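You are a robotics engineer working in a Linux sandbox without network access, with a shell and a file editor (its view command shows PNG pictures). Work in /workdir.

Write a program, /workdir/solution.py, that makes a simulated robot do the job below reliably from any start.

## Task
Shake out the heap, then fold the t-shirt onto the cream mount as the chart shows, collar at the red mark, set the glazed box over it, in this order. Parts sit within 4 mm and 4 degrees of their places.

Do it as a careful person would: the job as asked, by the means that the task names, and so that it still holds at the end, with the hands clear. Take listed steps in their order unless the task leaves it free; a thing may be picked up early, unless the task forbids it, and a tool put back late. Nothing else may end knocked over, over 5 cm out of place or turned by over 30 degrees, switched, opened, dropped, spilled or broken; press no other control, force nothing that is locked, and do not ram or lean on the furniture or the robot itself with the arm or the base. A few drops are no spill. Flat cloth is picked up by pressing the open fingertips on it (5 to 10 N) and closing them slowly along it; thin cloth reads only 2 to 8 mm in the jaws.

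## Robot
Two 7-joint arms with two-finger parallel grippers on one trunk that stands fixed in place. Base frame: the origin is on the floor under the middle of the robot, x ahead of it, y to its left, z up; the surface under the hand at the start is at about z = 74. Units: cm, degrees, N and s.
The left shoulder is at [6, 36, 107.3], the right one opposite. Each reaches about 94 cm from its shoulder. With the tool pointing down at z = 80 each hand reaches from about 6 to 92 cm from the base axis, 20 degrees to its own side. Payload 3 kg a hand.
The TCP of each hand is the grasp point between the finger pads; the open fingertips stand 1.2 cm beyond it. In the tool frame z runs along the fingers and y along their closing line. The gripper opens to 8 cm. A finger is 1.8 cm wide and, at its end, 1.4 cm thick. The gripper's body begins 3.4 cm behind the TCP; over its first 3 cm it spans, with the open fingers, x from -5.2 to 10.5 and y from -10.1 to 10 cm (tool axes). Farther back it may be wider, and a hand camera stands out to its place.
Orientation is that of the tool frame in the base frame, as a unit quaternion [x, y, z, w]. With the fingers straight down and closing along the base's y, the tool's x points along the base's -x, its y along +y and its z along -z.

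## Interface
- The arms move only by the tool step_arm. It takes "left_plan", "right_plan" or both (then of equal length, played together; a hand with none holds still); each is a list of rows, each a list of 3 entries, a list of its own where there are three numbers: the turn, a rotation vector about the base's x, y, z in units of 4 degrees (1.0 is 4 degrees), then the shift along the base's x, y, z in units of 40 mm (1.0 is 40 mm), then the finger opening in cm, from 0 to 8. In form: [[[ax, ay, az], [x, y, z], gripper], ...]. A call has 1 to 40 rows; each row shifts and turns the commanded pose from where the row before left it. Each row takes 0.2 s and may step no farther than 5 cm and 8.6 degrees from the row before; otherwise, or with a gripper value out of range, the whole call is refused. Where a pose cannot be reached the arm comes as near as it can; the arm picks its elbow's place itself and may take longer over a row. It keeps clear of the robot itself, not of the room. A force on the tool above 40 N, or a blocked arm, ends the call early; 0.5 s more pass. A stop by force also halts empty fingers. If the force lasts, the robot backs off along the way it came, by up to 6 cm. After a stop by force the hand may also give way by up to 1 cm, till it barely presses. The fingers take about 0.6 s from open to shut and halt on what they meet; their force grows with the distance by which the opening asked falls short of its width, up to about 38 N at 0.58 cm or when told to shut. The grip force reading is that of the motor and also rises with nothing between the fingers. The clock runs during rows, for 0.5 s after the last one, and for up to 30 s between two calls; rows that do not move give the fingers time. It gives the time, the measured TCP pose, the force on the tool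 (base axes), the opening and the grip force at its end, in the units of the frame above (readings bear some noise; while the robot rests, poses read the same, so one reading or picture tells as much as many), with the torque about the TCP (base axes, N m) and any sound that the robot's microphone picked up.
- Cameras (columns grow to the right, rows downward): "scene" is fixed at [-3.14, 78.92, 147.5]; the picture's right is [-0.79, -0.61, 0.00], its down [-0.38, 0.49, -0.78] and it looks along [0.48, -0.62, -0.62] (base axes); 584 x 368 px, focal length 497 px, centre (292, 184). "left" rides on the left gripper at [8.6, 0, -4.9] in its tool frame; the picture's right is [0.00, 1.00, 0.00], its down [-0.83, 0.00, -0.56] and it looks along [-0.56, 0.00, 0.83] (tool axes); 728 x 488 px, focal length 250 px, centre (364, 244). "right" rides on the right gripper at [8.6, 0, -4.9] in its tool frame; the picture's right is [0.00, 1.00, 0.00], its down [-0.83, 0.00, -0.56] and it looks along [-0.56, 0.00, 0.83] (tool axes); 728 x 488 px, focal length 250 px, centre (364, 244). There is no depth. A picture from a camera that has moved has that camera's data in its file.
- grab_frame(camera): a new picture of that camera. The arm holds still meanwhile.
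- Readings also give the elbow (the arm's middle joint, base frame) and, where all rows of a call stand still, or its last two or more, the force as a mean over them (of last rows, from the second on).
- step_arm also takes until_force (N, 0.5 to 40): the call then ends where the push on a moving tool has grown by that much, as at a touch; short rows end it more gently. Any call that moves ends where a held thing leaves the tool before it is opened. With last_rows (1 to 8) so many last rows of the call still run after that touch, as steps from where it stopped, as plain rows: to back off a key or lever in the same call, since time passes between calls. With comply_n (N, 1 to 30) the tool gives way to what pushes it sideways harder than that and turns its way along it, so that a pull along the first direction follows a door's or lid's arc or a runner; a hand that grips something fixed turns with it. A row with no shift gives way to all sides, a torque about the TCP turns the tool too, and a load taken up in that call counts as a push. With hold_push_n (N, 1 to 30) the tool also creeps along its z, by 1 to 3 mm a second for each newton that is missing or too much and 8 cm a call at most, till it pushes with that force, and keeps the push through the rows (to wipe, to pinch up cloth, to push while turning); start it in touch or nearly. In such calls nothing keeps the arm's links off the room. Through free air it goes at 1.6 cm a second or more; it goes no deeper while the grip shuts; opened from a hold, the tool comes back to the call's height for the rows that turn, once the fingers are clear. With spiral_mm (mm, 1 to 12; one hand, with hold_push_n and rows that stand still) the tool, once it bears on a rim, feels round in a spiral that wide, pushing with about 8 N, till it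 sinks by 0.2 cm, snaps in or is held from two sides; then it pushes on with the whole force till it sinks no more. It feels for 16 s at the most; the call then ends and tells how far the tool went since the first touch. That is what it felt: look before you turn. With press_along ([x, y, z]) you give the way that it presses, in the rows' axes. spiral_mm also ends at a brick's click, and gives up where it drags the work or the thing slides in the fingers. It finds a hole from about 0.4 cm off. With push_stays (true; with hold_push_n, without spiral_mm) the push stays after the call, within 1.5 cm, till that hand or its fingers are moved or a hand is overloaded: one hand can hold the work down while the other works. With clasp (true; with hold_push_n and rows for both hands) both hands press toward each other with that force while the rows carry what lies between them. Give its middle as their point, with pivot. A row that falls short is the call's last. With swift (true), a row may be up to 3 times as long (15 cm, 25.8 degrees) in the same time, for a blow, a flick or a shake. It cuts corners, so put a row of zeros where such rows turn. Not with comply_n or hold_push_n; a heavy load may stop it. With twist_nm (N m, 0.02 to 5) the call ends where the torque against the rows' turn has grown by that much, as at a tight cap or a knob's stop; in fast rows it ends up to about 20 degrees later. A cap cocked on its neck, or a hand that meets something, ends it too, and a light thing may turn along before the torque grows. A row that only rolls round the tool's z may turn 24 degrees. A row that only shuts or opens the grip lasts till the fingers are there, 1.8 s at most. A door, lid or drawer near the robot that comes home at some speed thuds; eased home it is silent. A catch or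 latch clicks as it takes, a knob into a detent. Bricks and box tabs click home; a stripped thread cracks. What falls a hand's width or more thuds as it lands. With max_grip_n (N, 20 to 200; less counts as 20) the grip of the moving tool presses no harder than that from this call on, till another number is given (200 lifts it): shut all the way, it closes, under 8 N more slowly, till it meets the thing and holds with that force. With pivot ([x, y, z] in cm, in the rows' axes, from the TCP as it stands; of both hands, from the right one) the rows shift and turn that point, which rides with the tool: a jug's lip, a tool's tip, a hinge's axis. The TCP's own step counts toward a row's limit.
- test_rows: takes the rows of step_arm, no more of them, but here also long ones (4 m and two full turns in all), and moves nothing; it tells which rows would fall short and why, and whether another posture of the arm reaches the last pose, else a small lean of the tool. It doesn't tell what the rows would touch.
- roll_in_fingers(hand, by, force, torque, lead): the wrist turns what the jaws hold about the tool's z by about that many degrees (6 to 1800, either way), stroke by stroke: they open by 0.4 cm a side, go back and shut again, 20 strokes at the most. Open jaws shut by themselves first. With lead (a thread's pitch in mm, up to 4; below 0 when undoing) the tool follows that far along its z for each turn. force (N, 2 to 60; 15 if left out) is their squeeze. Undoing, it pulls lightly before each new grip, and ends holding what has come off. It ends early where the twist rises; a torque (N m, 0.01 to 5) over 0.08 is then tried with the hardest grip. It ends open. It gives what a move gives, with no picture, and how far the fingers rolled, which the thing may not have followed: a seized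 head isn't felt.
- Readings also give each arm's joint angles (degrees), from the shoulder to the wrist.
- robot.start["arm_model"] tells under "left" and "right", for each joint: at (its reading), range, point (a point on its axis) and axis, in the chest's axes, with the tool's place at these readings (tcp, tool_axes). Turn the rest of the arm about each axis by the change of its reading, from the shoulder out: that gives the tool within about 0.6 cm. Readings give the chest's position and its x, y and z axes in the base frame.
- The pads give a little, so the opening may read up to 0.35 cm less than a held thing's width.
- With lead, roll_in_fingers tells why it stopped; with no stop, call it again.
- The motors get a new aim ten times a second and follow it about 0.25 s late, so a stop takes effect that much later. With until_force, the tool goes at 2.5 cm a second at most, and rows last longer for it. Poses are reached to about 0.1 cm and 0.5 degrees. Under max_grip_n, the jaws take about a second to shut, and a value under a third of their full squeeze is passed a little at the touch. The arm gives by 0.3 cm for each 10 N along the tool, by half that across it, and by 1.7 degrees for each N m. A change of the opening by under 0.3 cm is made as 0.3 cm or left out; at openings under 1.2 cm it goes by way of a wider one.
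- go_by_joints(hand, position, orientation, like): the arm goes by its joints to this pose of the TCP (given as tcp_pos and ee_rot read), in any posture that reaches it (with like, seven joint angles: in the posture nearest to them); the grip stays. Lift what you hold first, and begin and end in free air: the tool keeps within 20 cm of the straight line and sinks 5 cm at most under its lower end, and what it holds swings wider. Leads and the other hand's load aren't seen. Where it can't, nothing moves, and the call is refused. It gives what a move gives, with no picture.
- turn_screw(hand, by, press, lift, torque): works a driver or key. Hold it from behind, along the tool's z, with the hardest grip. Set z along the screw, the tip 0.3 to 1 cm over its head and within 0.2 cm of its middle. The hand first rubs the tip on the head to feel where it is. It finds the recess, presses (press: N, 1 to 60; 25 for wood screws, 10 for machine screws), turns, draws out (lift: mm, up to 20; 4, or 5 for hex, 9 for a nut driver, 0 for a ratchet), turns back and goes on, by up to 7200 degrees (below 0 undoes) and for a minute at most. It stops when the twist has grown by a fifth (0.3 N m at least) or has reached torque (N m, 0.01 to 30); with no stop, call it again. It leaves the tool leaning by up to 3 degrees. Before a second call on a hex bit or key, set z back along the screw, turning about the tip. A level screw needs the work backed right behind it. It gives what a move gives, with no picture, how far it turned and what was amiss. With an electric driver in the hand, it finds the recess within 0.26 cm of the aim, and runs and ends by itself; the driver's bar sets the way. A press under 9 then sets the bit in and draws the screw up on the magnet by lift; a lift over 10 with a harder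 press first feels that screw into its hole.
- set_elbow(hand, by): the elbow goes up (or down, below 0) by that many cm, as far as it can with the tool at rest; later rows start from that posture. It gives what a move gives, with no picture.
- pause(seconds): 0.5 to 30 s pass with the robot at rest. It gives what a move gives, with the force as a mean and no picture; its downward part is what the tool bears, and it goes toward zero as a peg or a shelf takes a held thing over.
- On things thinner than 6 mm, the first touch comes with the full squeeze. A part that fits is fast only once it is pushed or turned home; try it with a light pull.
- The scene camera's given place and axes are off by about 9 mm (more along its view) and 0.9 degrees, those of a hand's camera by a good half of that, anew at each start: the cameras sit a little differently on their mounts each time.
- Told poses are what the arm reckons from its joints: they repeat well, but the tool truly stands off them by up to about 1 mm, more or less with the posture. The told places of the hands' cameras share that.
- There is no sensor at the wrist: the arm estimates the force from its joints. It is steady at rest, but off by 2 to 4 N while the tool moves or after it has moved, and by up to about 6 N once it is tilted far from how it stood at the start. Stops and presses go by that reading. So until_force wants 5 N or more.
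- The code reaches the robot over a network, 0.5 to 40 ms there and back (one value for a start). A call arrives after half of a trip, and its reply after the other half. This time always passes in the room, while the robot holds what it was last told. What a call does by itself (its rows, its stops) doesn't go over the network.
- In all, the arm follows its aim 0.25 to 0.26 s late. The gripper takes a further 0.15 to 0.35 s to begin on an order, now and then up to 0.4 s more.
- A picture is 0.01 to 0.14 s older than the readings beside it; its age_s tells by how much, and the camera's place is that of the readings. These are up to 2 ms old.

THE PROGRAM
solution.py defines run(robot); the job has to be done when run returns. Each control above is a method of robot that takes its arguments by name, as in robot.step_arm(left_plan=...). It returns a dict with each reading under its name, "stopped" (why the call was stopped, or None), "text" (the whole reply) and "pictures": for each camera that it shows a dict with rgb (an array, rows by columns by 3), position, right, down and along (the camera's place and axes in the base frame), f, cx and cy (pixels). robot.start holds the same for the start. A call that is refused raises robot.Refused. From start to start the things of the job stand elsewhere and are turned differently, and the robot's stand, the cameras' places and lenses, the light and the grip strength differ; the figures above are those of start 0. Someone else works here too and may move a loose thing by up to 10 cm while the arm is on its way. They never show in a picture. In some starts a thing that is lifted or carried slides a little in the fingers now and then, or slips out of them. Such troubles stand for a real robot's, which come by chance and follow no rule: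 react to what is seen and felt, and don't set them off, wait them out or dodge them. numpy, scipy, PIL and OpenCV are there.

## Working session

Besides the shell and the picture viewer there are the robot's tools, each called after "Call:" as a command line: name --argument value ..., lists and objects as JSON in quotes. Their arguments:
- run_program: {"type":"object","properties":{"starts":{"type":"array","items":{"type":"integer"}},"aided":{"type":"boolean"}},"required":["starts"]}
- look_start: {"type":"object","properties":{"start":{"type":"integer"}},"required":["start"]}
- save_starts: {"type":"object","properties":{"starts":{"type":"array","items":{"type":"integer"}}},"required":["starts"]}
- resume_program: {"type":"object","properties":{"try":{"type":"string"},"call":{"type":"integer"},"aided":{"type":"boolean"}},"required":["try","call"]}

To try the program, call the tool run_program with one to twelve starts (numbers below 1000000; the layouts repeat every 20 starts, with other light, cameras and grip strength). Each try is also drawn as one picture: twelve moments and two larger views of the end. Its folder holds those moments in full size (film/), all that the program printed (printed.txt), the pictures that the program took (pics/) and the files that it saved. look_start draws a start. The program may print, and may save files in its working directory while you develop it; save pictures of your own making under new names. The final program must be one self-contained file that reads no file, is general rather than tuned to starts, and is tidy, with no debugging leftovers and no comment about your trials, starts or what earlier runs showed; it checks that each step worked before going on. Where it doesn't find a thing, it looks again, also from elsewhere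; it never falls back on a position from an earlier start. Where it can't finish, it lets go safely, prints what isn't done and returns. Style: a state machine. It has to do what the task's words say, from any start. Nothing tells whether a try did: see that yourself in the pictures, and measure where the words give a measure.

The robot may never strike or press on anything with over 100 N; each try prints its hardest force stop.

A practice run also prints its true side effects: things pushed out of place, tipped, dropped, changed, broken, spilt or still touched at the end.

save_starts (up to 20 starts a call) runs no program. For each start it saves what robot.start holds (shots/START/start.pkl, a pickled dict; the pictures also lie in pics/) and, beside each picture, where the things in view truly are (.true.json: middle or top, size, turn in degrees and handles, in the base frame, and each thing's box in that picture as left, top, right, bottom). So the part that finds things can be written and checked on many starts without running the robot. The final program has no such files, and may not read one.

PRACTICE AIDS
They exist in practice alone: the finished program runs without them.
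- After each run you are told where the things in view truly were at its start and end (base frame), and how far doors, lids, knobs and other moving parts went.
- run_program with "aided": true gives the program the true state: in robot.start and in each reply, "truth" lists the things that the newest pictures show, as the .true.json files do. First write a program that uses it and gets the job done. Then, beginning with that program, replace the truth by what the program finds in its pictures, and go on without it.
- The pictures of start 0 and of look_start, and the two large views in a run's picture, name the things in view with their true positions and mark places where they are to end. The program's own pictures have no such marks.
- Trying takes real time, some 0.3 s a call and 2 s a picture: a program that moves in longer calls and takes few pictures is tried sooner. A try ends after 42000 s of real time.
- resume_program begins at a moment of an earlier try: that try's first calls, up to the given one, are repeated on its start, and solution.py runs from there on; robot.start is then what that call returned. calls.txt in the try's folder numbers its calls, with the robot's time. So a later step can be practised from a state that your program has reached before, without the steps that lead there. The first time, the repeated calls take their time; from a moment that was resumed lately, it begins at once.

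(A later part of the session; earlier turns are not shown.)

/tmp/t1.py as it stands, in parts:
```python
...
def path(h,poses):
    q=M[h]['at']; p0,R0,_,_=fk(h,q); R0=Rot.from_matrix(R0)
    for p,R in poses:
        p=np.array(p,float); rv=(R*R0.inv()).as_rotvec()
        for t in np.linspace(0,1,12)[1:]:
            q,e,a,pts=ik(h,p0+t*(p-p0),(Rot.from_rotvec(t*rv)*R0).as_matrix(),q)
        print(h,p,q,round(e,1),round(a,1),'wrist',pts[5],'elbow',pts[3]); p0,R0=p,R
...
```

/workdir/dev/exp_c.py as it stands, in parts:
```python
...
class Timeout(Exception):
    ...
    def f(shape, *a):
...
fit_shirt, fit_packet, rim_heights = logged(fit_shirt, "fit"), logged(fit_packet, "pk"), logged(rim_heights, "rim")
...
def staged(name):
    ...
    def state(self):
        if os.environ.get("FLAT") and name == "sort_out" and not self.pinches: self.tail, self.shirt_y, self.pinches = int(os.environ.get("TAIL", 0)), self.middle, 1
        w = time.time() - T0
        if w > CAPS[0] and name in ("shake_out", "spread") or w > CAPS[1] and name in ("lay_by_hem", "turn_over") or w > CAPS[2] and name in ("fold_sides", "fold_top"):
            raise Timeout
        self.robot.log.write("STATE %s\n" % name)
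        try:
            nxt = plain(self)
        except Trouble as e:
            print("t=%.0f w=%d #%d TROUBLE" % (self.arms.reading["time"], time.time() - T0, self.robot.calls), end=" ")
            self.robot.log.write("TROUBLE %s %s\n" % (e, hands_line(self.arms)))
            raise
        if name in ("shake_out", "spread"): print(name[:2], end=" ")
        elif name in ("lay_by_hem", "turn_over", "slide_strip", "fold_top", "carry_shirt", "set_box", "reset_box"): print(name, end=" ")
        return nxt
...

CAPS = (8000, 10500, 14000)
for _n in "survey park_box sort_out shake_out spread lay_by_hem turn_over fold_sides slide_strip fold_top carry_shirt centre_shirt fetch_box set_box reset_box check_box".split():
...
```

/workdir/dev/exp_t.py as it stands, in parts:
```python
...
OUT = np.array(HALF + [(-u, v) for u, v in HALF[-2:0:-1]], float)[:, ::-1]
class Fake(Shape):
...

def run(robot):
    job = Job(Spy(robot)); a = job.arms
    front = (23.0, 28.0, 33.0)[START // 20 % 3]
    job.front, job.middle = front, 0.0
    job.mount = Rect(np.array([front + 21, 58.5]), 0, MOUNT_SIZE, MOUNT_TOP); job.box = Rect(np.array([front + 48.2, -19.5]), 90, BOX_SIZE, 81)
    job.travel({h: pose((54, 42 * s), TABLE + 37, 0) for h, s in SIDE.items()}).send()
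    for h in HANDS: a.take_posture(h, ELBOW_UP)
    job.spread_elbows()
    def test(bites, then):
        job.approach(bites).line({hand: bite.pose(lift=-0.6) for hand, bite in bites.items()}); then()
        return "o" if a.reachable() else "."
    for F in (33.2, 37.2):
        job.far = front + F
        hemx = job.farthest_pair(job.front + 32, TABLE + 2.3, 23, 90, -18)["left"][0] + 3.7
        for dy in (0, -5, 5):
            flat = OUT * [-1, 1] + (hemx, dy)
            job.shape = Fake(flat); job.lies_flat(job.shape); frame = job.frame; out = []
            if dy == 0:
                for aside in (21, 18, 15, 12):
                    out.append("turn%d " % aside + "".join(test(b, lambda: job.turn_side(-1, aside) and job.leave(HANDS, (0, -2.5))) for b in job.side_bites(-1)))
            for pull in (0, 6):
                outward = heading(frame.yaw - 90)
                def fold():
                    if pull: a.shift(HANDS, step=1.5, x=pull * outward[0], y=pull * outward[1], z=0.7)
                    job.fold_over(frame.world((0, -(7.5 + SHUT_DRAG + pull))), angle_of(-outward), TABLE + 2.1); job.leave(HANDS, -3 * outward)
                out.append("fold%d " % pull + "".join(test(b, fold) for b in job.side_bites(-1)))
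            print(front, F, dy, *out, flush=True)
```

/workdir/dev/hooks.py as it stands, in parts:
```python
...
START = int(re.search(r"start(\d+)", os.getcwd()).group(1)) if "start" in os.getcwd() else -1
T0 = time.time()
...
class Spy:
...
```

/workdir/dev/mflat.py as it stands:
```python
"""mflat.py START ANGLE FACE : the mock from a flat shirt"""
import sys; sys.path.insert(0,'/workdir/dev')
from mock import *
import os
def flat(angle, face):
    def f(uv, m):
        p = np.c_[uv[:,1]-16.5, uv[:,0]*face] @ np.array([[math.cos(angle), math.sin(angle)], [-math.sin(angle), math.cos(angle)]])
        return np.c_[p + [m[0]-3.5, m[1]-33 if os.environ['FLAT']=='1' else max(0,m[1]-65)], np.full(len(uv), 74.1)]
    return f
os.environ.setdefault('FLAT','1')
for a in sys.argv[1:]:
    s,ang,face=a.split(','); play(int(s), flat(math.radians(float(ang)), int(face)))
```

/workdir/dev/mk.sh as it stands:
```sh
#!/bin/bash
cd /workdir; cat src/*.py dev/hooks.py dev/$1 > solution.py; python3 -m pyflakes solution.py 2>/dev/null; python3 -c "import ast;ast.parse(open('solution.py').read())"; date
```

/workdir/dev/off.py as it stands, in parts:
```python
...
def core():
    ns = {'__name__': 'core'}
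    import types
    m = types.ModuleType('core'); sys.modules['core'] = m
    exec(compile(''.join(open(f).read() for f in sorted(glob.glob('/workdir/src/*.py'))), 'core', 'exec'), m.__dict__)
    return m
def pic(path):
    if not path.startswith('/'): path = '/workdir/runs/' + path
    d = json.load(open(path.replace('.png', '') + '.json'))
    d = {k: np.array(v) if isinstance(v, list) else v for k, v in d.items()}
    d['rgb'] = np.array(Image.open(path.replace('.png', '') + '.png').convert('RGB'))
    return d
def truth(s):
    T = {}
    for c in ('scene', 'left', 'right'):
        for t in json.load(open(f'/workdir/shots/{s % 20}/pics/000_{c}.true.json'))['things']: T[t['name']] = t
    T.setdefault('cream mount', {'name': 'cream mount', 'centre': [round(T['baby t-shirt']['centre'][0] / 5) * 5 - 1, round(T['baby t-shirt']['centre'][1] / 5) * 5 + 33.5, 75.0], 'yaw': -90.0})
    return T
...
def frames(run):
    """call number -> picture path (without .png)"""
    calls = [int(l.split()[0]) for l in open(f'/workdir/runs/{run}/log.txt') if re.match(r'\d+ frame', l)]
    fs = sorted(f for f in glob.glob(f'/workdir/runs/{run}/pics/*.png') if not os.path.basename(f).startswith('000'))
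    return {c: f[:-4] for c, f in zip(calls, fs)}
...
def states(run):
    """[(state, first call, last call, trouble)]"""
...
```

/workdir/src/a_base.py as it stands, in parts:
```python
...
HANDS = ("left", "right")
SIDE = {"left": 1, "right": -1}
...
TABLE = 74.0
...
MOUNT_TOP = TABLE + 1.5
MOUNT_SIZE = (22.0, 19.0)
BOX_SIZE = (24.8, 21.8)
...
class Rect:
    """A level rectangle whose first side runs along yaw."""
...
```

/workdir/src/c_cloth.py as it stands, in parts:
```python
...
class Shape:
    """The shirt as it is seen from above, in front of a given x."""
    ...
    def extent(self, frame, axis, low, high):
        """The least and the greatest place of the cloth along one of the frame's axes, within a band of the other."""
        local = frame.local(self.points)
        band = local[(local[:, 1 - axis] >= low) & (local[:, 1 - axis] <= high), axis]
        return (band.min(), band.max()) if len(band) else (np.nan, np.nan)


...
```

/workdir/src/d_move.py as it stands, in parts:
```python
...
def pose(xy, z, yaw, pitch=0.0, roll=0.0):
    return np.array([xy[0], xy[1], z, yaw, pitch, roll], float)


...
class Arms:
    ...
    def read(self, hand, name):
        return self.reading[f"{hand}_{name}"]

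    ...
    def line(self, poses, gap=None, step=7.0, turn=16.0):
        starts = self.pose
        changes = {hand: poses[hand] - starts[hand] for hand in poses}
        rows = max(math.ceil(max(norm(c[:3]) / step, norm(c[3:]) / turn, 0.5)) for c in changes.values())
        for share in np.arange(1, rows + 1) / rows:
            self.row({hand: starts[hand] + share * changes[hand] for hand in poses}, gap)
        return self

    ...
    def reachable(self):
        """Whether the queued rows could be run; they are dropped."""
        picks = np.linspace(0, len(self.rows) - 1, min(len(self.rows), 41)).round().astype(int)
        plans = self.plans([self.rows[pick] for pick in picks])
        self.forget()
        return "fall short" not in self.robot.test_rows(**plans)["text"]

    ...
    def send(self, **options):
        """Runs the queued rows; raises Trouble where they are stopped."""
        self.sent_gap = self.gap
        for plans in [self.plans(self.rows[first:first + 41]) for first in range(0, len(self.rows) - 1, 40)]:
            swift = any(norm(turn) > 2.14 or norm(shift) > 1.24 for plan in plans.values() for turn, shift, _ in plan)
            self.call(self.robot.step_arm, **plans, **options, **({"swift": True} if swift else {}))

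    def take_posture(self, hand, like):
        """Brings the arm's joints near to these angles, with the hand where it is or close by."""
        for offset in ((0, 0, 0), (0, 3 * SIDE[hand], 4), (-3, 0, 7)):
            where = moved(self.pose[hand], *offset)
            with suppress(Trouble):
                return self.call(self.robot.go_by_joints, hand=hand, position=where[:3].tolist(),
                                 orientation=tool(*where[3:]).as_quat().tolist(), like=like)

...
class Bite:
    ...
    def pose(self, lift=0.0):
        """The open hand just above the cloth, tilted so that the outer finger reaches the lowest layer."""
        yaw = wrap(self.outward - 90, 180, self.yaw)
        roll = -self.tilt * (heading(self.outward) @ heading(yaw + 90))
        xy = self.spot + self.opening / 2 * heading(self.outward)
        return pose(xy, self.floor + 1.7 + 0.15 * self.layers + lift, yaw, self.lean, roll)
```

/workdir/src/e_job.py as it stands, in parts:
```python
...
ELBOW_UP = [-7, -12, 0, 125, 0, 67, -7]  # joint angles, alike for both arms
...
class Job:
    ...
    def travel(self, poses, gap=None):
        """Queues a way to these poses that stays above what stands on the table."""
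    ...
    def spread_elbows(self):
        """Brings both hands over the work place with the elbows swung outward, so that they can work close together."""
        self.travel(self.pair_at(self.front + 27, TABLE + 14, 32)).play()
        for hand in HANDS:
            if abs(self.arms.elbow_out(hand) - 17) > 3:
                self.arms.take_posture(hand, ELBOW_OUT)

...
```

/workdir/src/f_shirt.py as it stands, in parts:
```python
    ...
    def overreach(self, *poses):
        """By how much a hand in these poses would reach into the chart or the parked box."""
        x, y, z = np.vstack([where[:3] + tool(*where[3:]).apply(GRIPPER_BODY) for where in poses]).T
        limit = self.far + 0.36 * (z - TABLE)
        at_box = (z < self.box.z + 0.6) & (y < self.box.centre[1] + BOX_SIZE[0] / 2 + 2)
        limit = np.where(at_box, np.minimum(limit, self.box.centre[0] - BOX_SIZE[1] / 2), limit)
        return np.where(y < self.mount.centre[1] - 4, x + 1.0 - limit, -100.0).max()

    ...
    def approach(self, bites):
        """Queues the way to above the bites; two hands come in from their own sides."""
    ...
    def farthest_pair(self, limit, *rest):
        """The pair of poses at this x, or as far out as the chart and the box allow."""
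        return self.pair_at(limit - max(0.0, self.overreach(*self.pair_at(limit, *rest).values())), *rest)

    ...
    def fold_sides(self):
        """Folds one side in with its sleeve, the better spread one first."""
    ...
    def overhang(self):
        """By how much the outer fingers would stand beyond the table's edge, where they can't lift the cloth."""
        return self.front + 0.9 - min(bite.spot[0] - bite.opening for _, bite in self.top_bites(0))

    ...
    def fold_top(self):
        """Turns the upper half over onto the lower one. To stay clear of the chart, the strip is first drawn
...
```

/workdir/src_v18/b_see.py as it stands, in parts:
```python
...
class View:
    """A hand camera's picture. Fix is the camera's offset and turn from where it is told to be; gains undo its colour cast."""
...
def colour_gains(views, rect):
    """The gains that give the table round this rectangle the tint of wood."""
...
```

```bash
cd /workdir/dev; cat c.py; python3 c.py 2 0.7 mock_start0:69 mock_start100:67; diff <(sed -n '/def fold_sides/,/def top_bites/p' ../src/f_shirt.py) <(sed -n '/def fold_sides/,/def fold_top/p' ../src_v18/f_shirt.py)
```

```text
"""c.py cols scale run:call,call ... -> pics/t.png (pictures by call number)"""
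import sys; sys.path.insert(0,'/workdir/dev')
from off import *
from PIL import ImageDraw
cols, sc = int(sys.argv[1]), float(sys.argv[2]); ims=[]
for a in sys.argv[3:]:
    r, ps = a.split(':'); r=os.path.basename(sorted(glob.glob(f'/workdir/runs/*{r}'))[-1]); F=frames(r); cs=[]
    for p in ps.split(','):
        lo,_,hi=p.partition('-'); cs+=[c for c in F if int(lo)<=c<=int(hi or lo)]
    for c in cs:
        im=Image.open(F[c]+'.png').convert('RGB')
        if 'scene' not in F[c]: im=im.rotate(180)
        w,h=int(728*sc),int(488*sc); k=min(w/im.width,h/im.height); im=im.resize((int(im.width*k),int(im.height*k)),Image.LANCZOS)
        ImageDraw.Draw(im).text((3,3),f'{r[-3:]} #{c} {F[c].split("_")[-1]}',fill=(255,0,255)); ims.append(np.array(im))
montage(ims,cols)
4,6c4,6
<         self.frame, self.short, misfit = frame, _, _ = fit_shirt(shape, self.folds, self.front)
<         reach = dict(zip((-1, 1), np.abs(shape.extent(frame, 1, 0, SHIRT_LENGTH))))
<         if max(misfit) > 2.2 or abs(self.short) > 3 + 2 * self.nudges or any(reach[side] > half + 2.2 for side, half in self.folds.items()):
---
>         self.frame, short, misfit = frame, _, _ = fit_shirt(shape, self.folds, self.front)
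>         self.note("sides", shape, frame, short, misfit, shape.extent(frame, 1, 17, 34))
>         if max(misfit) > 2.2 or abs(short) > 3:
9,10c9,10
<             return self.slide_strip if self.overhang() > 0.3 and self.nudges < 3 else self.fold_top
<         side = -next(iter(self.folds)) if self.folds else max(reach, key=reach.get)
---
>             return self.fold_top
>         side = -next(iter(self.folds)) if self.folds else 1 if sum(shape.extent(frame, 1, 17, 34)) > 0 else -1
12,15c12
<         if self.folds:  # takes the shirt back to the middle of the work place
<             pull = np.clip((self.middle - frame.world((17, 0))[1]) * outward[1] - 1, 0, 6)
<         else:  # draws a tucked sleeve out from under the other side
<             pull = 6.0 * (reach[-side] < 17)
---
>         pull = 0.0 if self.folds else self.PULL  # draws the other sleeve's tip out from under it
18c15,16
<             self.arms.shift(HANDS, step=1.5, x=pull * outward[0], y=pull * outward[1], z=0.1 * pull)
---
>             if pull:
>                 self.arms.shift(HANDS, step=1.5, x=pull * outward[0], y=pull * outward[1], z=0.7)
28c26
<     def top_bites(self, lean):
---
>     def fold_top(self):
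```

View /workdir/pics/t.png

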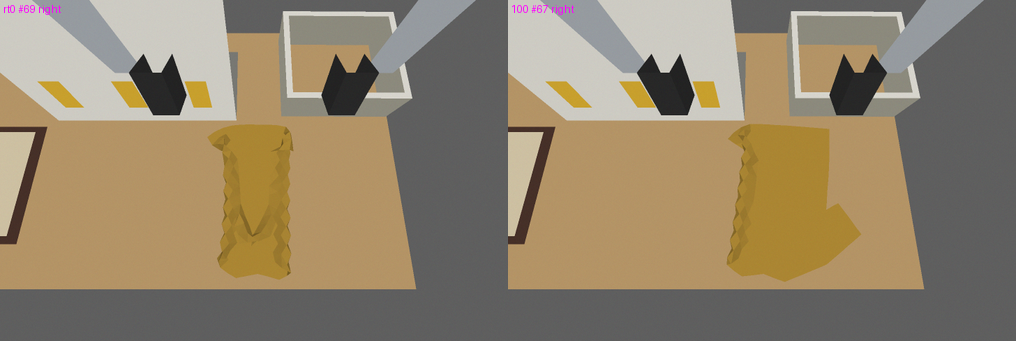

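```bash
cd /workdir/dev; cat off.py fseq.py; ls ../runs | grep 018; grep -h "sides\|fold_top" ../runs/018_start202/printed.txt | head
```

```text
"""offline helpers"""
import sys, json, glob, os, time
import numpy as np, cv2
from PIL import Image
def core():
    ns = {'__name__': 'core'}
    import types
    m = types.ModuleType('core'); sys.modules['core'] = m
    exec(compile(''.join(open(f).read() for f in sorted(glob.glob('/workdir/src/*.py'))), 'core', 'exec'), m.__dict__)
    return m
def pic(path):
    if not path.startswith('/'): path = '/workdir/runs/' + path
    d = json.load(open(path.replace('.png', '') + '.json'))
    d = {k: np.array(v) if isinstance(v, list) else v for k, v in d.items()}
    d['rgb'] = np.array(Image.open(path.replace('.png', '') + '.png').convert('RGB'))
    return d
def truth(s):
    T = {}
    for c in ('scene', 'left', 'right'):
        for t in json.load(open(f'/workdir/shots/{s % 20}/pics/000_{c}.true.json'))['things']: T[t['name']] = t
    T.setdefault('cream mount', {'name': 'cream mount', 'centre': [round(T['baby t-shirt']['centre'][0] / 5) * 5 - 1, round(T['baby t-shirt']['centre'][1] / 5) * 5 + 33.5, 75.0], 'yaw': -90.0})
    return T
def montage(ims, cols, out='/workdir/pics/t.png'):
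    h = max(i.shape[0] for i in ims); w = max(i.shape[1] for i in ims)
    W = np.zeros((h * ((len(ims) + cols - 1) // cols), w * cols, 3), np.uint8)
    for k, i in enumerate(ims):
        W[(k // cols) * h:(k // cols) * h + i.shape[0], (k % cols) * w:(k % cols) * w + i.shape[1]] = i
    Image.fromarray(W).save(out)
import re
def frames(run):
    """call number -> picture path (without .png)"""
    calls = [int(l.split()[0]) for l in open(f'/workdir/runs/{run}/log.txt') if re.match(r'\d+ frame', l)]
    fs = sorted(f for f in glob.glob(f'/workdir/runs/{run}/pics/*.png') if not os.path.basename(f).startswith('000'))
    return {c: f[:-4] for c, f in zip(calls, fs)}
def logtruth(run, call):
    for l in open(f'/workdir/runs/{run}/log.txt'):
        if l.startswith(f'{call} frame'):
            return eval(l.split(' ', 3)[3])
def shirt(run, call):
    return next((t for t in logtruth(run, call) or [] if 'own_corners' in t), None)
def states(run):
    """[(state, first call, last call, trouble)]"""
    out, n = [], 0
    for l in open(f'/workdir/runs/{run}/log.txt'):
        m = re.match(r'(\d+) ', l)
        if m:
            n = int(m.group(1))
            if out: out[-1][2] = n
        elif l.startswith('STATE'): out.append([l.split()[1], n + 1, n, ''])
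        elif l.startswith('TROUBLE'): out[-1][3] = l[8:40]
    return out
"""fseq.py RUN... : top-down crops of looks in fold stages"""
import sys; sys.path.insert(0,'/workdir/dev')
from off import *
from seq import crop
px=float(os.environ.get('PX',4)); cols=int(os.environ.get('COLS',8)); ims=[]
want=os.environ.get('ST','fold_sides').split(',')
for r in sys.argv[1:]:
    r=os.path.basename(sorted(glob.glob(f'/workdir/runs/*{r}'))[-1]); S=states(r); F=frames(r); row=[]
    for st in S:
        cs=[c for c in F if st[1]<=c<=st[2]]
        if st[0] in want and cs and len(row)<int(os.environ.get('N',4)): row.append(crop(r,cs[0],f'{r[-3:]} #{cs[0]}',px))
    if row: ims+=row+[np.zeros_like(row[0])]*(-len(row)%int(os.environ.get('N',4)))
montage(ims,cols)
018_start160
018_start181
018_start202
018_start223
018_start244
018_start265
018_start287
018_start308
018_start330
018_start353
018_start374
018_start396
t=145.1 w=3112   sides #84 A942 star0 (61.2 -0.6 y179.2 s0.0x0.0) -0.4 [0.5, 1.0, 0.2] [-18.4, 20.4] top 77.4
t=175.7 w=3670   sides #104 A717 star0 (61.4 -0.9 y178.2 s0.0x0.0) -0.8 [0.4, 0.4, 0.3] [-18.9, 7.9] top 77.2
t=208.7 w=4303   sides #124 A529 star0 (61.7 -0.7 y178.0 s0.0x0.0) -0.7 [0.5, 0.5, 0.4] [-7.6, 8.0] top 76.9
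t=238.8 w=4863 TROUBLE fold_top #138 the cloth is not between the fingers
t=248.6 w=5287   sides #141 A523 star0 (60.1 -0.1 y178.8 s0.0x0.0) 0.1 [0.4, 0.7, 0.3] [-7.8, 8.1] top 76.9
t=277.6 w=5749 TROUBLE fold_top #155 the cloth is not between the fingers
t=286.0 w=6002   sides #158 A519 star0 (59.2 0.1 y178.3 s0.0x0.0) 0.2 [0.1, 0.8, 0.6] [-8.2, 8.4] top 76.9
t=318.4 w=6549 fold_top #176
```

```bash
cd /workdir/dev; cat seq.py; cat > chk.py <<'E'
import sys; sys.path.insert(0,'/workdir/dev')
from off import *
C=core()
for r in sorted(glob.glob('/workdir/runs/%s_start*'%sys.argv[1])):
    r=os.path.basename(r); S=states(r); F=frames(r); s=int(r.split('start')[1]); m=np.array(truth(s)['cream mount']['centre']); front=m[0]-21
    folds={}
    for st in S:
        cs=[c for c in F if st[1]<=c<=st[2]]
        if st[0]=='sort_out': n=0
        if st[0]=='fold_sides' and cs:
            v=C.View(pic(F[cs[0]]),np.zeros(6)); 
            v=C.View(pic(F[cs[0]]),np.zeros(6),C.colour_gains([v],C.Rect(np.array([front+17,0.]),0,(26,30),74)))
            sh=C.Shape(v,74.4,front+42)
            best=None
            for folds in ({},{1:7.5},{-1:7.5},{1:7.5,-1:7.5}):
                fr,short,mis=C.fit_shirt(sh,folds,front)
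                if best is None or max(mis)<max(best[3]): best=(folds,fr,short,mis)
            folds,fr,short,mis=best
            print(r[4:],cs[0],list(folds),np.round(mis,1),round(short,1),np.round(sh.extent(fr,1,0,34.1),1),np.round(sh.extent(fr,1,17,34),1),np.round(sh.extent(fr,1,0,6),1))
E
python3 chk.py 018
```

```text
"""seq.py RUN... : top-down crops of every overhead look, one row per run, with true corners"""
import sys; sys.path.insert(0,'/workdir/dev')
from off import *
C=core()
def crop(run,c,label,px=3.0,z=74.6):
    F=frames(run); v=C.View(pic(F[c]),np.zeros(6)); s=int(run.split('start')[1]); m=truth(s)['cream mount']['centre']; t=shirt(run,c)
    cy=t['centre'][1] if t else 0
    x1,y1=m[0]+19,cy+25
    g=np.moveaxis(np.indices((int(46*px),int(50*px))),0,-1)/px; P=np.array([x1,y1])-g
    col,ins=v.sample(C.at(P,z)); im=np.ascontiguousarray((col*ins[...,None]).clip(0,255).astype(np.uint8))
    if t:
        for p,k in zip(t['own_corners']+[t['neck']],[(255,0,0),(255,0,0),(0,0,255),(0,0,255),(0,255,0)]):
            cv2.circle(im,(int((y1-p[1])*px),int((x1-p[0])*px)),2,k,-1)
    cv2.putText(im,label,(2,10),0,0.36,(255,255,255)); return im
if __name__=='__main__':
    px=float(os.environ.get('PX',3)); cols=int(os.environ.get('COLS',10)); ims=[]
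    for r in sys.argv[1:]:
        r=os.path.basename(sorted(glob.glob(f'/workdir/runs/*{r}'))[-1]); S=states(r); F=frames(r); prev=r[-3:]; row=[]
        for st in S:
            cs=[c for c in F if st[1]<=c<=st[2]]
            if st[0]=='sort_out' and cs: row.append(crop(r,cs[-1],f'{prev} #{cs[-1]}',px))
            elif st[0]=='flip_hem' and cs: row.append(crop(r,cs[-1],f'flip #{cs[-1]}',px))
            if st[0] not in ('sort_out','survey','park_box'): prev=st[0][:7]+('!' if st[3] else '')
        ims+=row+[np.zeros_like(row[0])]*(-len(row)%cols)
    montage(ims,cols)
start160 107 [] [0.9 0.7 0.2] -0.3 [-14.5  18.7] [-14.5  18.7] [-13.3  12.5]
start160 127 [1] [0.8 0.3 0.3] -0.7 [-14.7   7.6] [-14.7   7.6] [-13.    7.6]
start160 146 [1, -1] [0.6 0.5 0.2] -1.0 [-8.3  7.8] [-8.3  7.8] [-7.8  7.7]
start160 163 [1, -1] [0.4 1.1 0.5] 0.2 [-9.3  8.2] [-9.3  8.2] [-7.9  8. ]
start160 180 [-1] [0.7 1.6 2.6] 3.5 [-8.4 13. ] [-8.2 10.4] [-4.3 13. ]
start202 84 [] [0.5 1.  0.2] -0.3 [-18.3  20.3] [-18.3  20.3] [-13.   12.8]
start202 104 [1] [0.4 0.4 0.3] -0.6 [-18.6   7.8] [-18.6   7.8] [-12.2   7.4]
start202 124 [1, -1] [0.5 0.5 0.4] -0.5 [-8.2  7.8] [-7.6  7.8] [-8.2  7.5]
start202 141 [1, -1] [0.5 0.7 0.4] 0.3 [-8.1  7.9] [-7.7  7.9] [-8.1  7.8]
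start202 158 [1, -1] [0.  0.8 0.7] 0.0 [-8.2  8.2] [-8.2  8.2] [-7.8  7.8]
start223 108 [] [0.4 0.7 0.3] -0.3 [-17.  17.] [-17.  17.] [-12.8  12.6]
start223 128 [-1] [0.4 0.3 0.2] -0.4 [-7.6 16.7] [-7.5 16.7] [-7.6 12.1]
start223 151 [1, -1] [0.4 0.6 0.2] -0.5 [-8.  8.] [-8.  8.] [-7.8  7.8]
start223 171 [1, -1] [0.4 1.8 1. ] 0.3 [-9.4  8.4] [-9.4  8.4] [-4.9  8.1]
start265 90 [] [0.8 0.4 0. ] 0.9 [-14.9  17.9] [-14.9  17.9] [-12.7  12.5]
start265 110 [1] [0.7 0.6 0.3] 0.4 [-17.   8.] [-17.   8.] [-12.3   7.7]
start265 129 [1, -1] [0.5 0.8 0.3] 0.5 [-8.1  8.6] [-8.1  8.6] [-7.9  7.6]
start265 146 [1, -1] [0.5 1.  0.3] 1.4 [-8.2  8.9] [-8.2  8.9] [-8.   7.8]
start265 165 [1, -1] [0.6 1.1 0.3] 1.4 [-8.3  8.9] [-8.3  8.9] [-8.   7.8]
start265 182 [1, -1] [0.4 1.2 0.8] 1.9 [-8.5  8.9] [-8.5  8.9] [-7.8  7.3]
start265 199 [1, -1] [0.7 1.2 0.8] -0.5 [-8.5  8.9] [-8.5  8.9] [-8.4  7.2]
start287 135 [] [0.4 0.8 0.4] -0.0 [-18.2  20.2] [-18.2  20.2] [-12.8  12.9]
start287 158 [1] [0.4 0.5 0.6] -0.2 [-19.8   7.6] [-19.8   7.6] [-12.2   6.9]
start287 178 [1, -1] [0.4 0.5 0.3] 0.4 [-8.8  7.5] [-7.7  7.3] [-8.8  7.2]
start287 195 [1, -1] [0.7 2.1 2.6] -0.1 [-9.6  9.7] [-9.6  8.9] [-9.3  6. ]
start287 204 [1, -1] [0.6 1.5 2. ] 0.6 [-9.3  8.9] [-9.1  8.5] [-9.3  6.9]
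start287 230 [1, -1] [0.  2.  2.3] -0.1 [-9.9  8.6] [-9.2  8.6] [-7.5  7.4]
start287 239 [1, -1] [0.  1.5 1.5] -1.9 [-9.6  8.6] [-8.9  8.6] [-7.5  7.1]
start287 248 [1, -1] [0.  1.4 1.6] -2.2 [-9.3  8.5] [-8.8  8.4] [-7.7  8.2]
start353 75 [] [0.7 1.  0.3] -0.7 [-20.6  18.4] [-20.6  18.4] [-13.2  12.8]
start353 95 [-1] [0.8 0.7 0.3] -0.9 [-8.1 18.9] [-8.1 18.9] [-7.8 12.2]
start353 118 [1, -1] [0.5 0.6 0.3] -1.0 [-8.  8.] [-7.9  7.8] [-7.8  7.9]
start353 134 [1, -1] [0.5 0.8 0.2] 0.3 [-8.2  8.3] [-8.1  8. ] [-7.8  8.2]
start353 151 [1, -1] [0.3 0.8 0.2] 1.6 [-8.3  8.3] [-8.2  8.2] [-8.   8.2]
start353 173 [1, -1] [1.6 0.9 0.3] 5.7 [-8.4  8.9] [-8.3  8.9] [-7.9  8.2]
start374 138 [] [0.4 1.1 0.2] -0.6 [-18.6  20.4] [-18.6  20.4] [-12.8  13.3]
start374 158 [1] [0.4 0.6 0.4] -0.7 [-18.6   8. ] [-18.6   8. ] [-12.2   6.9]
start374 178 [1, -1] [0.5 0.6 0.3] -0.7 [-8.   7.9] [-7.7  7.8] [-7.9  7.7]
start374 195 [1, -1] [0.3 1.6 0.9] -0.5 [-9.1  8.5] [-8.8  8.5] [-8.7  7.4]
start374 212 [1, -1] [0.6 1.3 0.7] 0.3 [-8.7  8.3] [-8.7  8.2] [-8.3  8. ]
start396 80 [] [0.4 0.8 0.2] -0.5 [-19.9  20.6] [-19.9  20.6] [-12.9  12.8]
start396 99 [1] [0.6 0.2 0.4] -0.6 [-19.5   7.6] [-19.5   7.4] [-12.2   7.2]
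start396 122 [1, -1] [0.4 0.6 0.2] -0.7 [-8.1  8. ] [-7.7  7.5] [-8.1  7.9]
start396 142 [-1] [1.3 3.2 2.1] 7.1 [-7.9 14.2] [-7.9  9.4] [-3.5 14.2]
```

```bash
cd /workdir/dev; python3 - <<'E'
s=open('mflat.py').read()
s=s.replace('''    def f(uv, m):
''','''    def f(uv, m):
        if os.environ.get('STRIP'):
            u=uv[:,0]; z=74.1+0.5*(abs(u)>7.5); uv=np.c_[np.where(abs(u)>7.5,np.sign(u)*(15-abs(u)),u),uv[:,1]]
''')
open('mflat.py','w').write(s)
s=open('exp_c.py').read()
s=s.replace('''        w = time.time() - T0
''','''        if os.environ.get("STRIP") and name == "sort_out" and not hasattr(self, "folds"):
            self.folds = {1: 7.5, -1: 7.5}
            return self.fold_sides
        w = time.time() - T0
''')
open('exp_c.py','w').write(s)
E
bash mk.sh exp_c.py; STRIP=1 FLAT=2 timeout 550 python3 mflat.py 0,180,1 108,177,1 | cut -c1-220 | head -60
```

```text
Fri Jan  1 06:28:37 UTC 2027
t=41.6 w=3   fit2 #39 st0 56.8 -0.0 y180 1.5 [0.2, 0.5, 0.2] [-7.2, 7.2]
slide_strip t=50.6 w=3   fit2 #44 st0 56.8 0.0 y180 1.5 [0.2, 0.5, 0.2] [-7.2, 7.2]
slide_strip t=61.2 w=3   fit2 #49 st0 56.7 -0.0 y180 1.5 [0.2, 0.5, 0.3] [-7.2, 7.2]
slide_strip t=70.0 w=4   fit2 #54 st0 56.7 -0.0 y180 1.5 [0.2, 0.5, 0.3] [-7.2, 7.2]
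fold_top t=95.3 w=5   pk #71 A243 st10 (45.1 0.3 y-5.5 s14.6x16.3) False true [1.2, -57.8] 76.3
carry_shirt t=96.2 w=5   fit0 #73 st11 52.3 4.2 y205 18.8 [1.9, 4.1, 3.5] [1.7, 3.8]
sh sp sh sp sh sp sp sp sh sp sh sp sp lay_by_hem t=404.5 w=23   fit0 #212 st14 56.5 0.1 y180 1.6 [0.2, 0.4, 0.3] [-14.5, 14.5]
turn_over t=429.0 w=25   fit0 #225 st0 55.9 -3.9 y176 1.6 [0.2, 0.4, 0.2] [-18.6, 16.0]
t=429.9 w=25   fit0 #227 st0 56.0 -4.0 y176 1.4 [0.2, 0.4, 0.2] [-18.8, 16.2]
t=452.8 w=26   fit1 #240 st0 57.0 2.9 y178 1.4 [0.2, 0.5, 0.2] [-7.8, 18.8]
t=475.3 w=28   fit2 #255 st0 57.3 0.6 y177 1.7 [0.2, 0.6, 0.3] [-8.6, 8.1]
t=476.2 w=28   fit0 #257 st0 57.4 1.1 y178 1.8 [0.6, 5.0, 1.3] [-8.4, 8.2]
sh sp sh sp lay_by_hem t=586.1 w=35   fit0 #306 st3 53.4 -0.2 y176 9.7 [1.9, 0.6, 0.5] [-11.2, 14.6]
sh sp Not done: the shirt is not folded onto the mount, and the box is not set over it.
== mock 0 sim 625 s, awake 200 s, real 38 s, calls 298 [70.58, -18.94, 77.61] 0.0 [44.  58.5 75. ]
t=43.6 w=3   fit2 #39 st0 66.8 2.6 y177 1.4 [0.2, 0.5, 0.2] [-7.2, 7.4]
slide_strip t=54.4 w=3   fit2 #44 st0 66.8 2.6 y177 1.4 [0.2, 0.5, 0.2] [-7.2, 7.4]
slide_strip t=65.2 w=4   fit2 #49 st0 66.8 2.6 y177 1.4 [0.2, 0.5, 0.2] [-7.2, 7.4]
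slide_strip t=76.0 w=4   fit2 #54 st0 66.8 2.6 y177 1.4 [0.1, 0.5, 0.2] [-7.2, 7.4]
fold_top t=100.9 w=5   pk #71 A283 st9 (56.7 3.3 y-6.5 s18.4x16.9) True true [1.8, -64.9] 76.4
carry_shirt t=122.6 w=8   pk #84 A331 st2 (57.2 65.7 y21.4 s16.4x23.0) False true [2.2, -1.3] 77.6
t=132.8 w=8   pk #89 A331 st2 (57.2 65.7 y19.8 s16.3x23.0) False true [2.2, -1.3] 77.6
t=143.0 w=8   pk #94 A331 st2 (57.2 65.7 y19.0 s16.3x23.0) False true [2.2, -1.3] 77.6
t=144.1 w=9   fit0 #96 st1 65.7 65.3 y178 16.8 [0.8, 1.7, 1.0] [-4.1, 2.1]
sh sp lay_by_hem t=211.9 w=12   fit0 #126 st0 67.9 1.5 y180 1.5 [0.1, 0.4, 0.0] [-14.5, 14.5]
t=212.8 w=12   fit0 #128 st0 68.1 1.6 y180 1.2 [0.1, 0.4, 0.1] [-14.5, 14.5]
t=235.5 w=13   fit1 #144 st0 67.9 8.2 y180 1.4 [0.3, 0.5, 0.3] [-7.6, 15.7]
t=257.8 w=15   fit2 #159 st0 67.8 3.9 y182 1.5 [0.7, 2.7, 0.4] [-10.6, 8.9]
t=258.7 w=15   fit0 #161 st0 67.8 3.6 y183 1.6 [0.9, 3.5, 0.8] [-11.1, 8.3]
sh sp sh sp sh sp sp sp sh sp sh sp sp sp sh sh sp sp Not done: the shirt is not folded onto the mount, and the box is not set over it.
== mock 108 sim 653 s, awake 203 s, real 37 s, calls 308 [81.12, -8.91, 77.61] -179.9 [54.  68.5 75. ]
```

```bash
cd /workdir/dev; python3 - <<'E'
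s=open('exp_t.py').read()
head=s[:s.index('def run(robot)')]
body='''def run(robot):
    class Dev(Job):
        TILT, TOP = 5.2, 17.7
        def pinch(self, bites, shape=None): raise Timeout
        def see_shirt(self, height=0.4): return self.shape
        def choose(self, options, then=None):
            out = ""
            for bites in options:
                if self.overreach(*(bite.pose(lift=-0.6) for bite in bites.values())) >= 0.1:
                    out += "x"; continue
                self.approach(bites).line({hand: bite.pose(lift=-0.6) for hand, bite in bites.items()}); then()
                low = min(p[h][0] for p, _ in self.arms.rows for h in HANDS)
                out += "o" if self.arms.reachable() else "."
            self.out.append(out + "(%.0f)" % low)
    class Timeout(Exception): pass
    job = Dev(Spy(robot)); a = job.arms
    front = (23.0, 28.0, 33.0)[START // 20 % 3]
    job.front, job.middle = front, (0.0, 1.0)[START % 2]
    job.mount = Rect(np.array([front + 21, 58.5]), 0, MOUNT_SIZE, MOUNT_TOP); job.box = Rect(np.array([front + 48.2, -19.5]), 90, BOX_SIZE, 81)
    job.travel({h: pose((54, 42 * s), TABLE + 37, 0) for h, s in SIDE.items()}).send()
    for h in HANDS: a.take_posture(h, ELBOW_UP)
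    job.spread_elbows()
    for F in (33.2, 35.6, 38.5):
        job.far = front + F
        hemx = job.farthest_pair(job.front + 32, TABLE + 2.3, 23, 90, -18)["left"][0] + 3.7
        job.out = []
        for dy in (0, -6, 6):
            flat = OUT * [-1, 1] + (hemx, dy)
            clip = lambda lo, hi: np.c_[flat[:, 0], np.clip(flat[:, 1] - dy, lo, hi) + dy]
            job.shape = Fake(clip(-7.7, 7.7)); job.folds = {1: 7.5, -1: 7.5}
            job.fold_sides(); over = job.overhang()
            if over > 0.3:
                job.shape = Fake(clip(-7.7, 7.7) + (over + 0.4, 0)); job.fold_sides()
            with suppress(Timeout): job.fold_top()
            if dy:
                job.shape = Fake(clip(-7.7, 30)); job.folds = {1: 7.5}
                with suppress(Timeout): job.fold_sides()
        print(front, F, "hem %.1f over %.1f" % (hemx - front, over), *job.out, flush=True)
'''
open('exp_t.py','w').write(head+body)
E
bash mk.sh exp_t.py; timeout 300 python3 mock.py 0
```

```text
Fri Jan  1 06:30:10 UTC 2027
23.0 33.2 hem 30.5 over 3.3 oooo(23) oooo(23) oooooo(30) oooo(23) oooooo(30)
23.0 35.6 hem 32.9 over 0.9 oooo(25) oooo(25) oooooo(32) oooo(25) oooooo(32)
23.0 38.5 hem 35.3 over -1.5 oooo(26) oooo(26) oooooo(35) oooo(26) o.oooo(35)
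== mock 0 sim 11 s, awake 0 s, real 2 s, calls 6 [49.3, -11.6, 77.5] -11.0 [44.  58.5 75. ]
```

Call:
run_program --starts '[0,1,28]' --aided true

```text
start 0: the program ran to its end; ended at 14 s after 78 calls; force stops 0; side effects: none; picture: runs/019_start0/film.png
truly, at the start (base frame, cm): baby t-shirt middle [45.0, 25.0, 77.1], its own corners (two of the hem, then the upper outer ends) [[41.8, 22.7, 74.1], [40.0, 29.7, 74.1], [41.1, 31.1, 74.1], [51.4, 20.1, 74.1]], the middle of its top edge [45.3, 29.2, 77.8], 21% lying open; glazed box middle [49.3, -11.6, 77.5], turned -11.0 degrees; cream mount middle [44.0, 58.5, 75.0], turned -90.0 degrees; folding chart middle [68.3, 25.2, 87.3], turned -90.0 degrees; box frame back middle [44.0, 58.5, 74.4], turned -90.0 degrees
truly, at the end (base frame, cm): baby t-shirt middle [45.0, 25.0, 77.1], its own corners (two of the hem, then the upper outer ends) [[41.8, 22.7, 74.1], [40.0, 29.7, 74.1], [41.1, 31.1, 74.1], [51.4, 20.1, 74.1]], the middle of its top edge [45.3, 29.2, 77.8], 21% lying open; glazed box middle [49.3, -11.6, 77.5], turned -11.0 degrees; folding chart middle [68.3, 25.2, 87.3], turned -90.0 degrees; cream mount middle [44.0, 58.5, 75.0], turned -90.0 degrees
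23.0 33.2 hem 30.5 over 3.3 oooo(23) oooo(23) oooooo(30) oooo(23) oooooo(30)
23.0 35.6 hem 32.9 over 0.9 oooo(25) oooo(25) oooooo(32) oooo(25) ...ooo(32)
23.0 38.5 hem 35.3 over -1.5 oooo(26) oooo(26) oooooo(35) oooo(26) oooooo(35)

start 1: the program ran to its end; ended at 16 s after 78 calls; force stops 0; side effects: none; picture: runs/019_start1/film.png
truly, at the start (base frame, cm): baby t-shirt middle [44.9, 26.0, 77.2], its own corners (two of the hem, then the upper outer ends) [[49.8, 29.3, 74.2], [45.7, 28.4, 74.2], [36.9, 31.5, 74.5], [48.1, 17.3, 74.1]], the middle of its top edge [36.6, 21.5, 75.0], 24% lying open; glazed box middle [43.1, -3.3, 77.5], turned -22.0 degrees; cream mount middle [44.0, 58.5, 75.0], turned -90.0 degrees; box frame back middle [44.0, 58.5, 74.4], turned -90.0 degrees; folding chart middle [72.2, 22.3, 87.3], turned -93.0 degrees
truly, at the end (base frame, cm): baby t-shirt middle [44.9, 26.0, 77.2], its own corners (two of the hem, then the upper outer ends) [[49.8, 29.3, 74.2], [45.7, 28.4, 74.2], [36.9, 31.5, 74.5], [48.1, 17.3, 74.1]], the middle of its top edge [36.6, 21.5, 75.0], 24% lying open; glazed box middle [43.1, -3.3, 77.5], turned -22.0 degrees; folding chart middle [72.2, 22.3, 87.3], turned -93.0 degrees; cream mount middle [44.0, 58.5, 75.0], turned -90.0 degrees; box frame back middle [44.0, 58.5, 74.4], turned -90.0 degrees
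23.0 33.2 hem 30.5 over 3.3 oooo(23) oooo(23) oooooo(30) oooo(23) oooooo(30)
23.0 35.6 hem 32.9 over 0.9 oooo(25) oooo(25) oooooo(32) oooo(25) ...ooo(32)
23.0 38.5 hem 35.3 over -1.5 oooo(26) oooo(26) oooooo(35) oooo(26) oooooo(35)

start 28: the program ran to its end; ended at 15 s after 78 calls; force stops 0; side effects: none; picture: runs/019_start28/film.png
truly, at the start (base frame, cm): baby t-shirt middle [55.1, 35.0, 77.1], its own corners (two of the hem, then the upper outer ends) [[58.2, 37.3, 74.1], [60.0, 30.3, 74.1], [58.9, 28.9, 74.1], [48.6, 39.9, 74.1]], the middle of its top edge [54.7, 30.8, 77.8], 21% lying open; glazed box middle [52.3, 9.5, 77.5], turned -157.0 degrees; cream mount middle [54.0, 68.5, 75.0], turned -90.0 degrees; box frame back middle [54.0, 68.5, 74.4], turned -90.0 degrees
truly, at the end (base frame, cm): baby t-shirt middle [55.1, 35.0, 77.1], its own corners (two of the hem, then the upper outer ends) [[58.2, 37.3, 74.1], [60.0, 30.3, 74.1], [58.9, 28.9, 74.1], [48.6, 39.9, 74.1]], the middle of its top edge [54.7, 30.8, 77.8], 21% lying open; glazed box middle [52.3, 9.5, 77.5], turned -157.0 degrees; folding chart middle [82.7, 35.8, 87.3], turned -91.0 degrees
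28.0 33.2 hem 30.5 over 3.3 oooo(28) oooo(28) oooooo(35) oooo(28) oooooo(35)
28.0 35.6 hem 32.9 over 0.9 oooo(30) oooo(30) oooooo(37) oooo(30) oooooo(37)
28.0 38.5 hem 35.3 over -1.5 oooo(31) oooo(31) oooooo(40) oooo(31) o.oooo(40)
```

```bash
cd /workdir/dev; sed -i 's/CAPS = (8000, 10500, 14000)/CAPS = (7200, 9300, 12500)/' exp_c.py; bash mk.sh exp_c.py; cp -r ../src ../src_v20
```

```text
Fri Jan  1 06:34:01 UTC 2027
```

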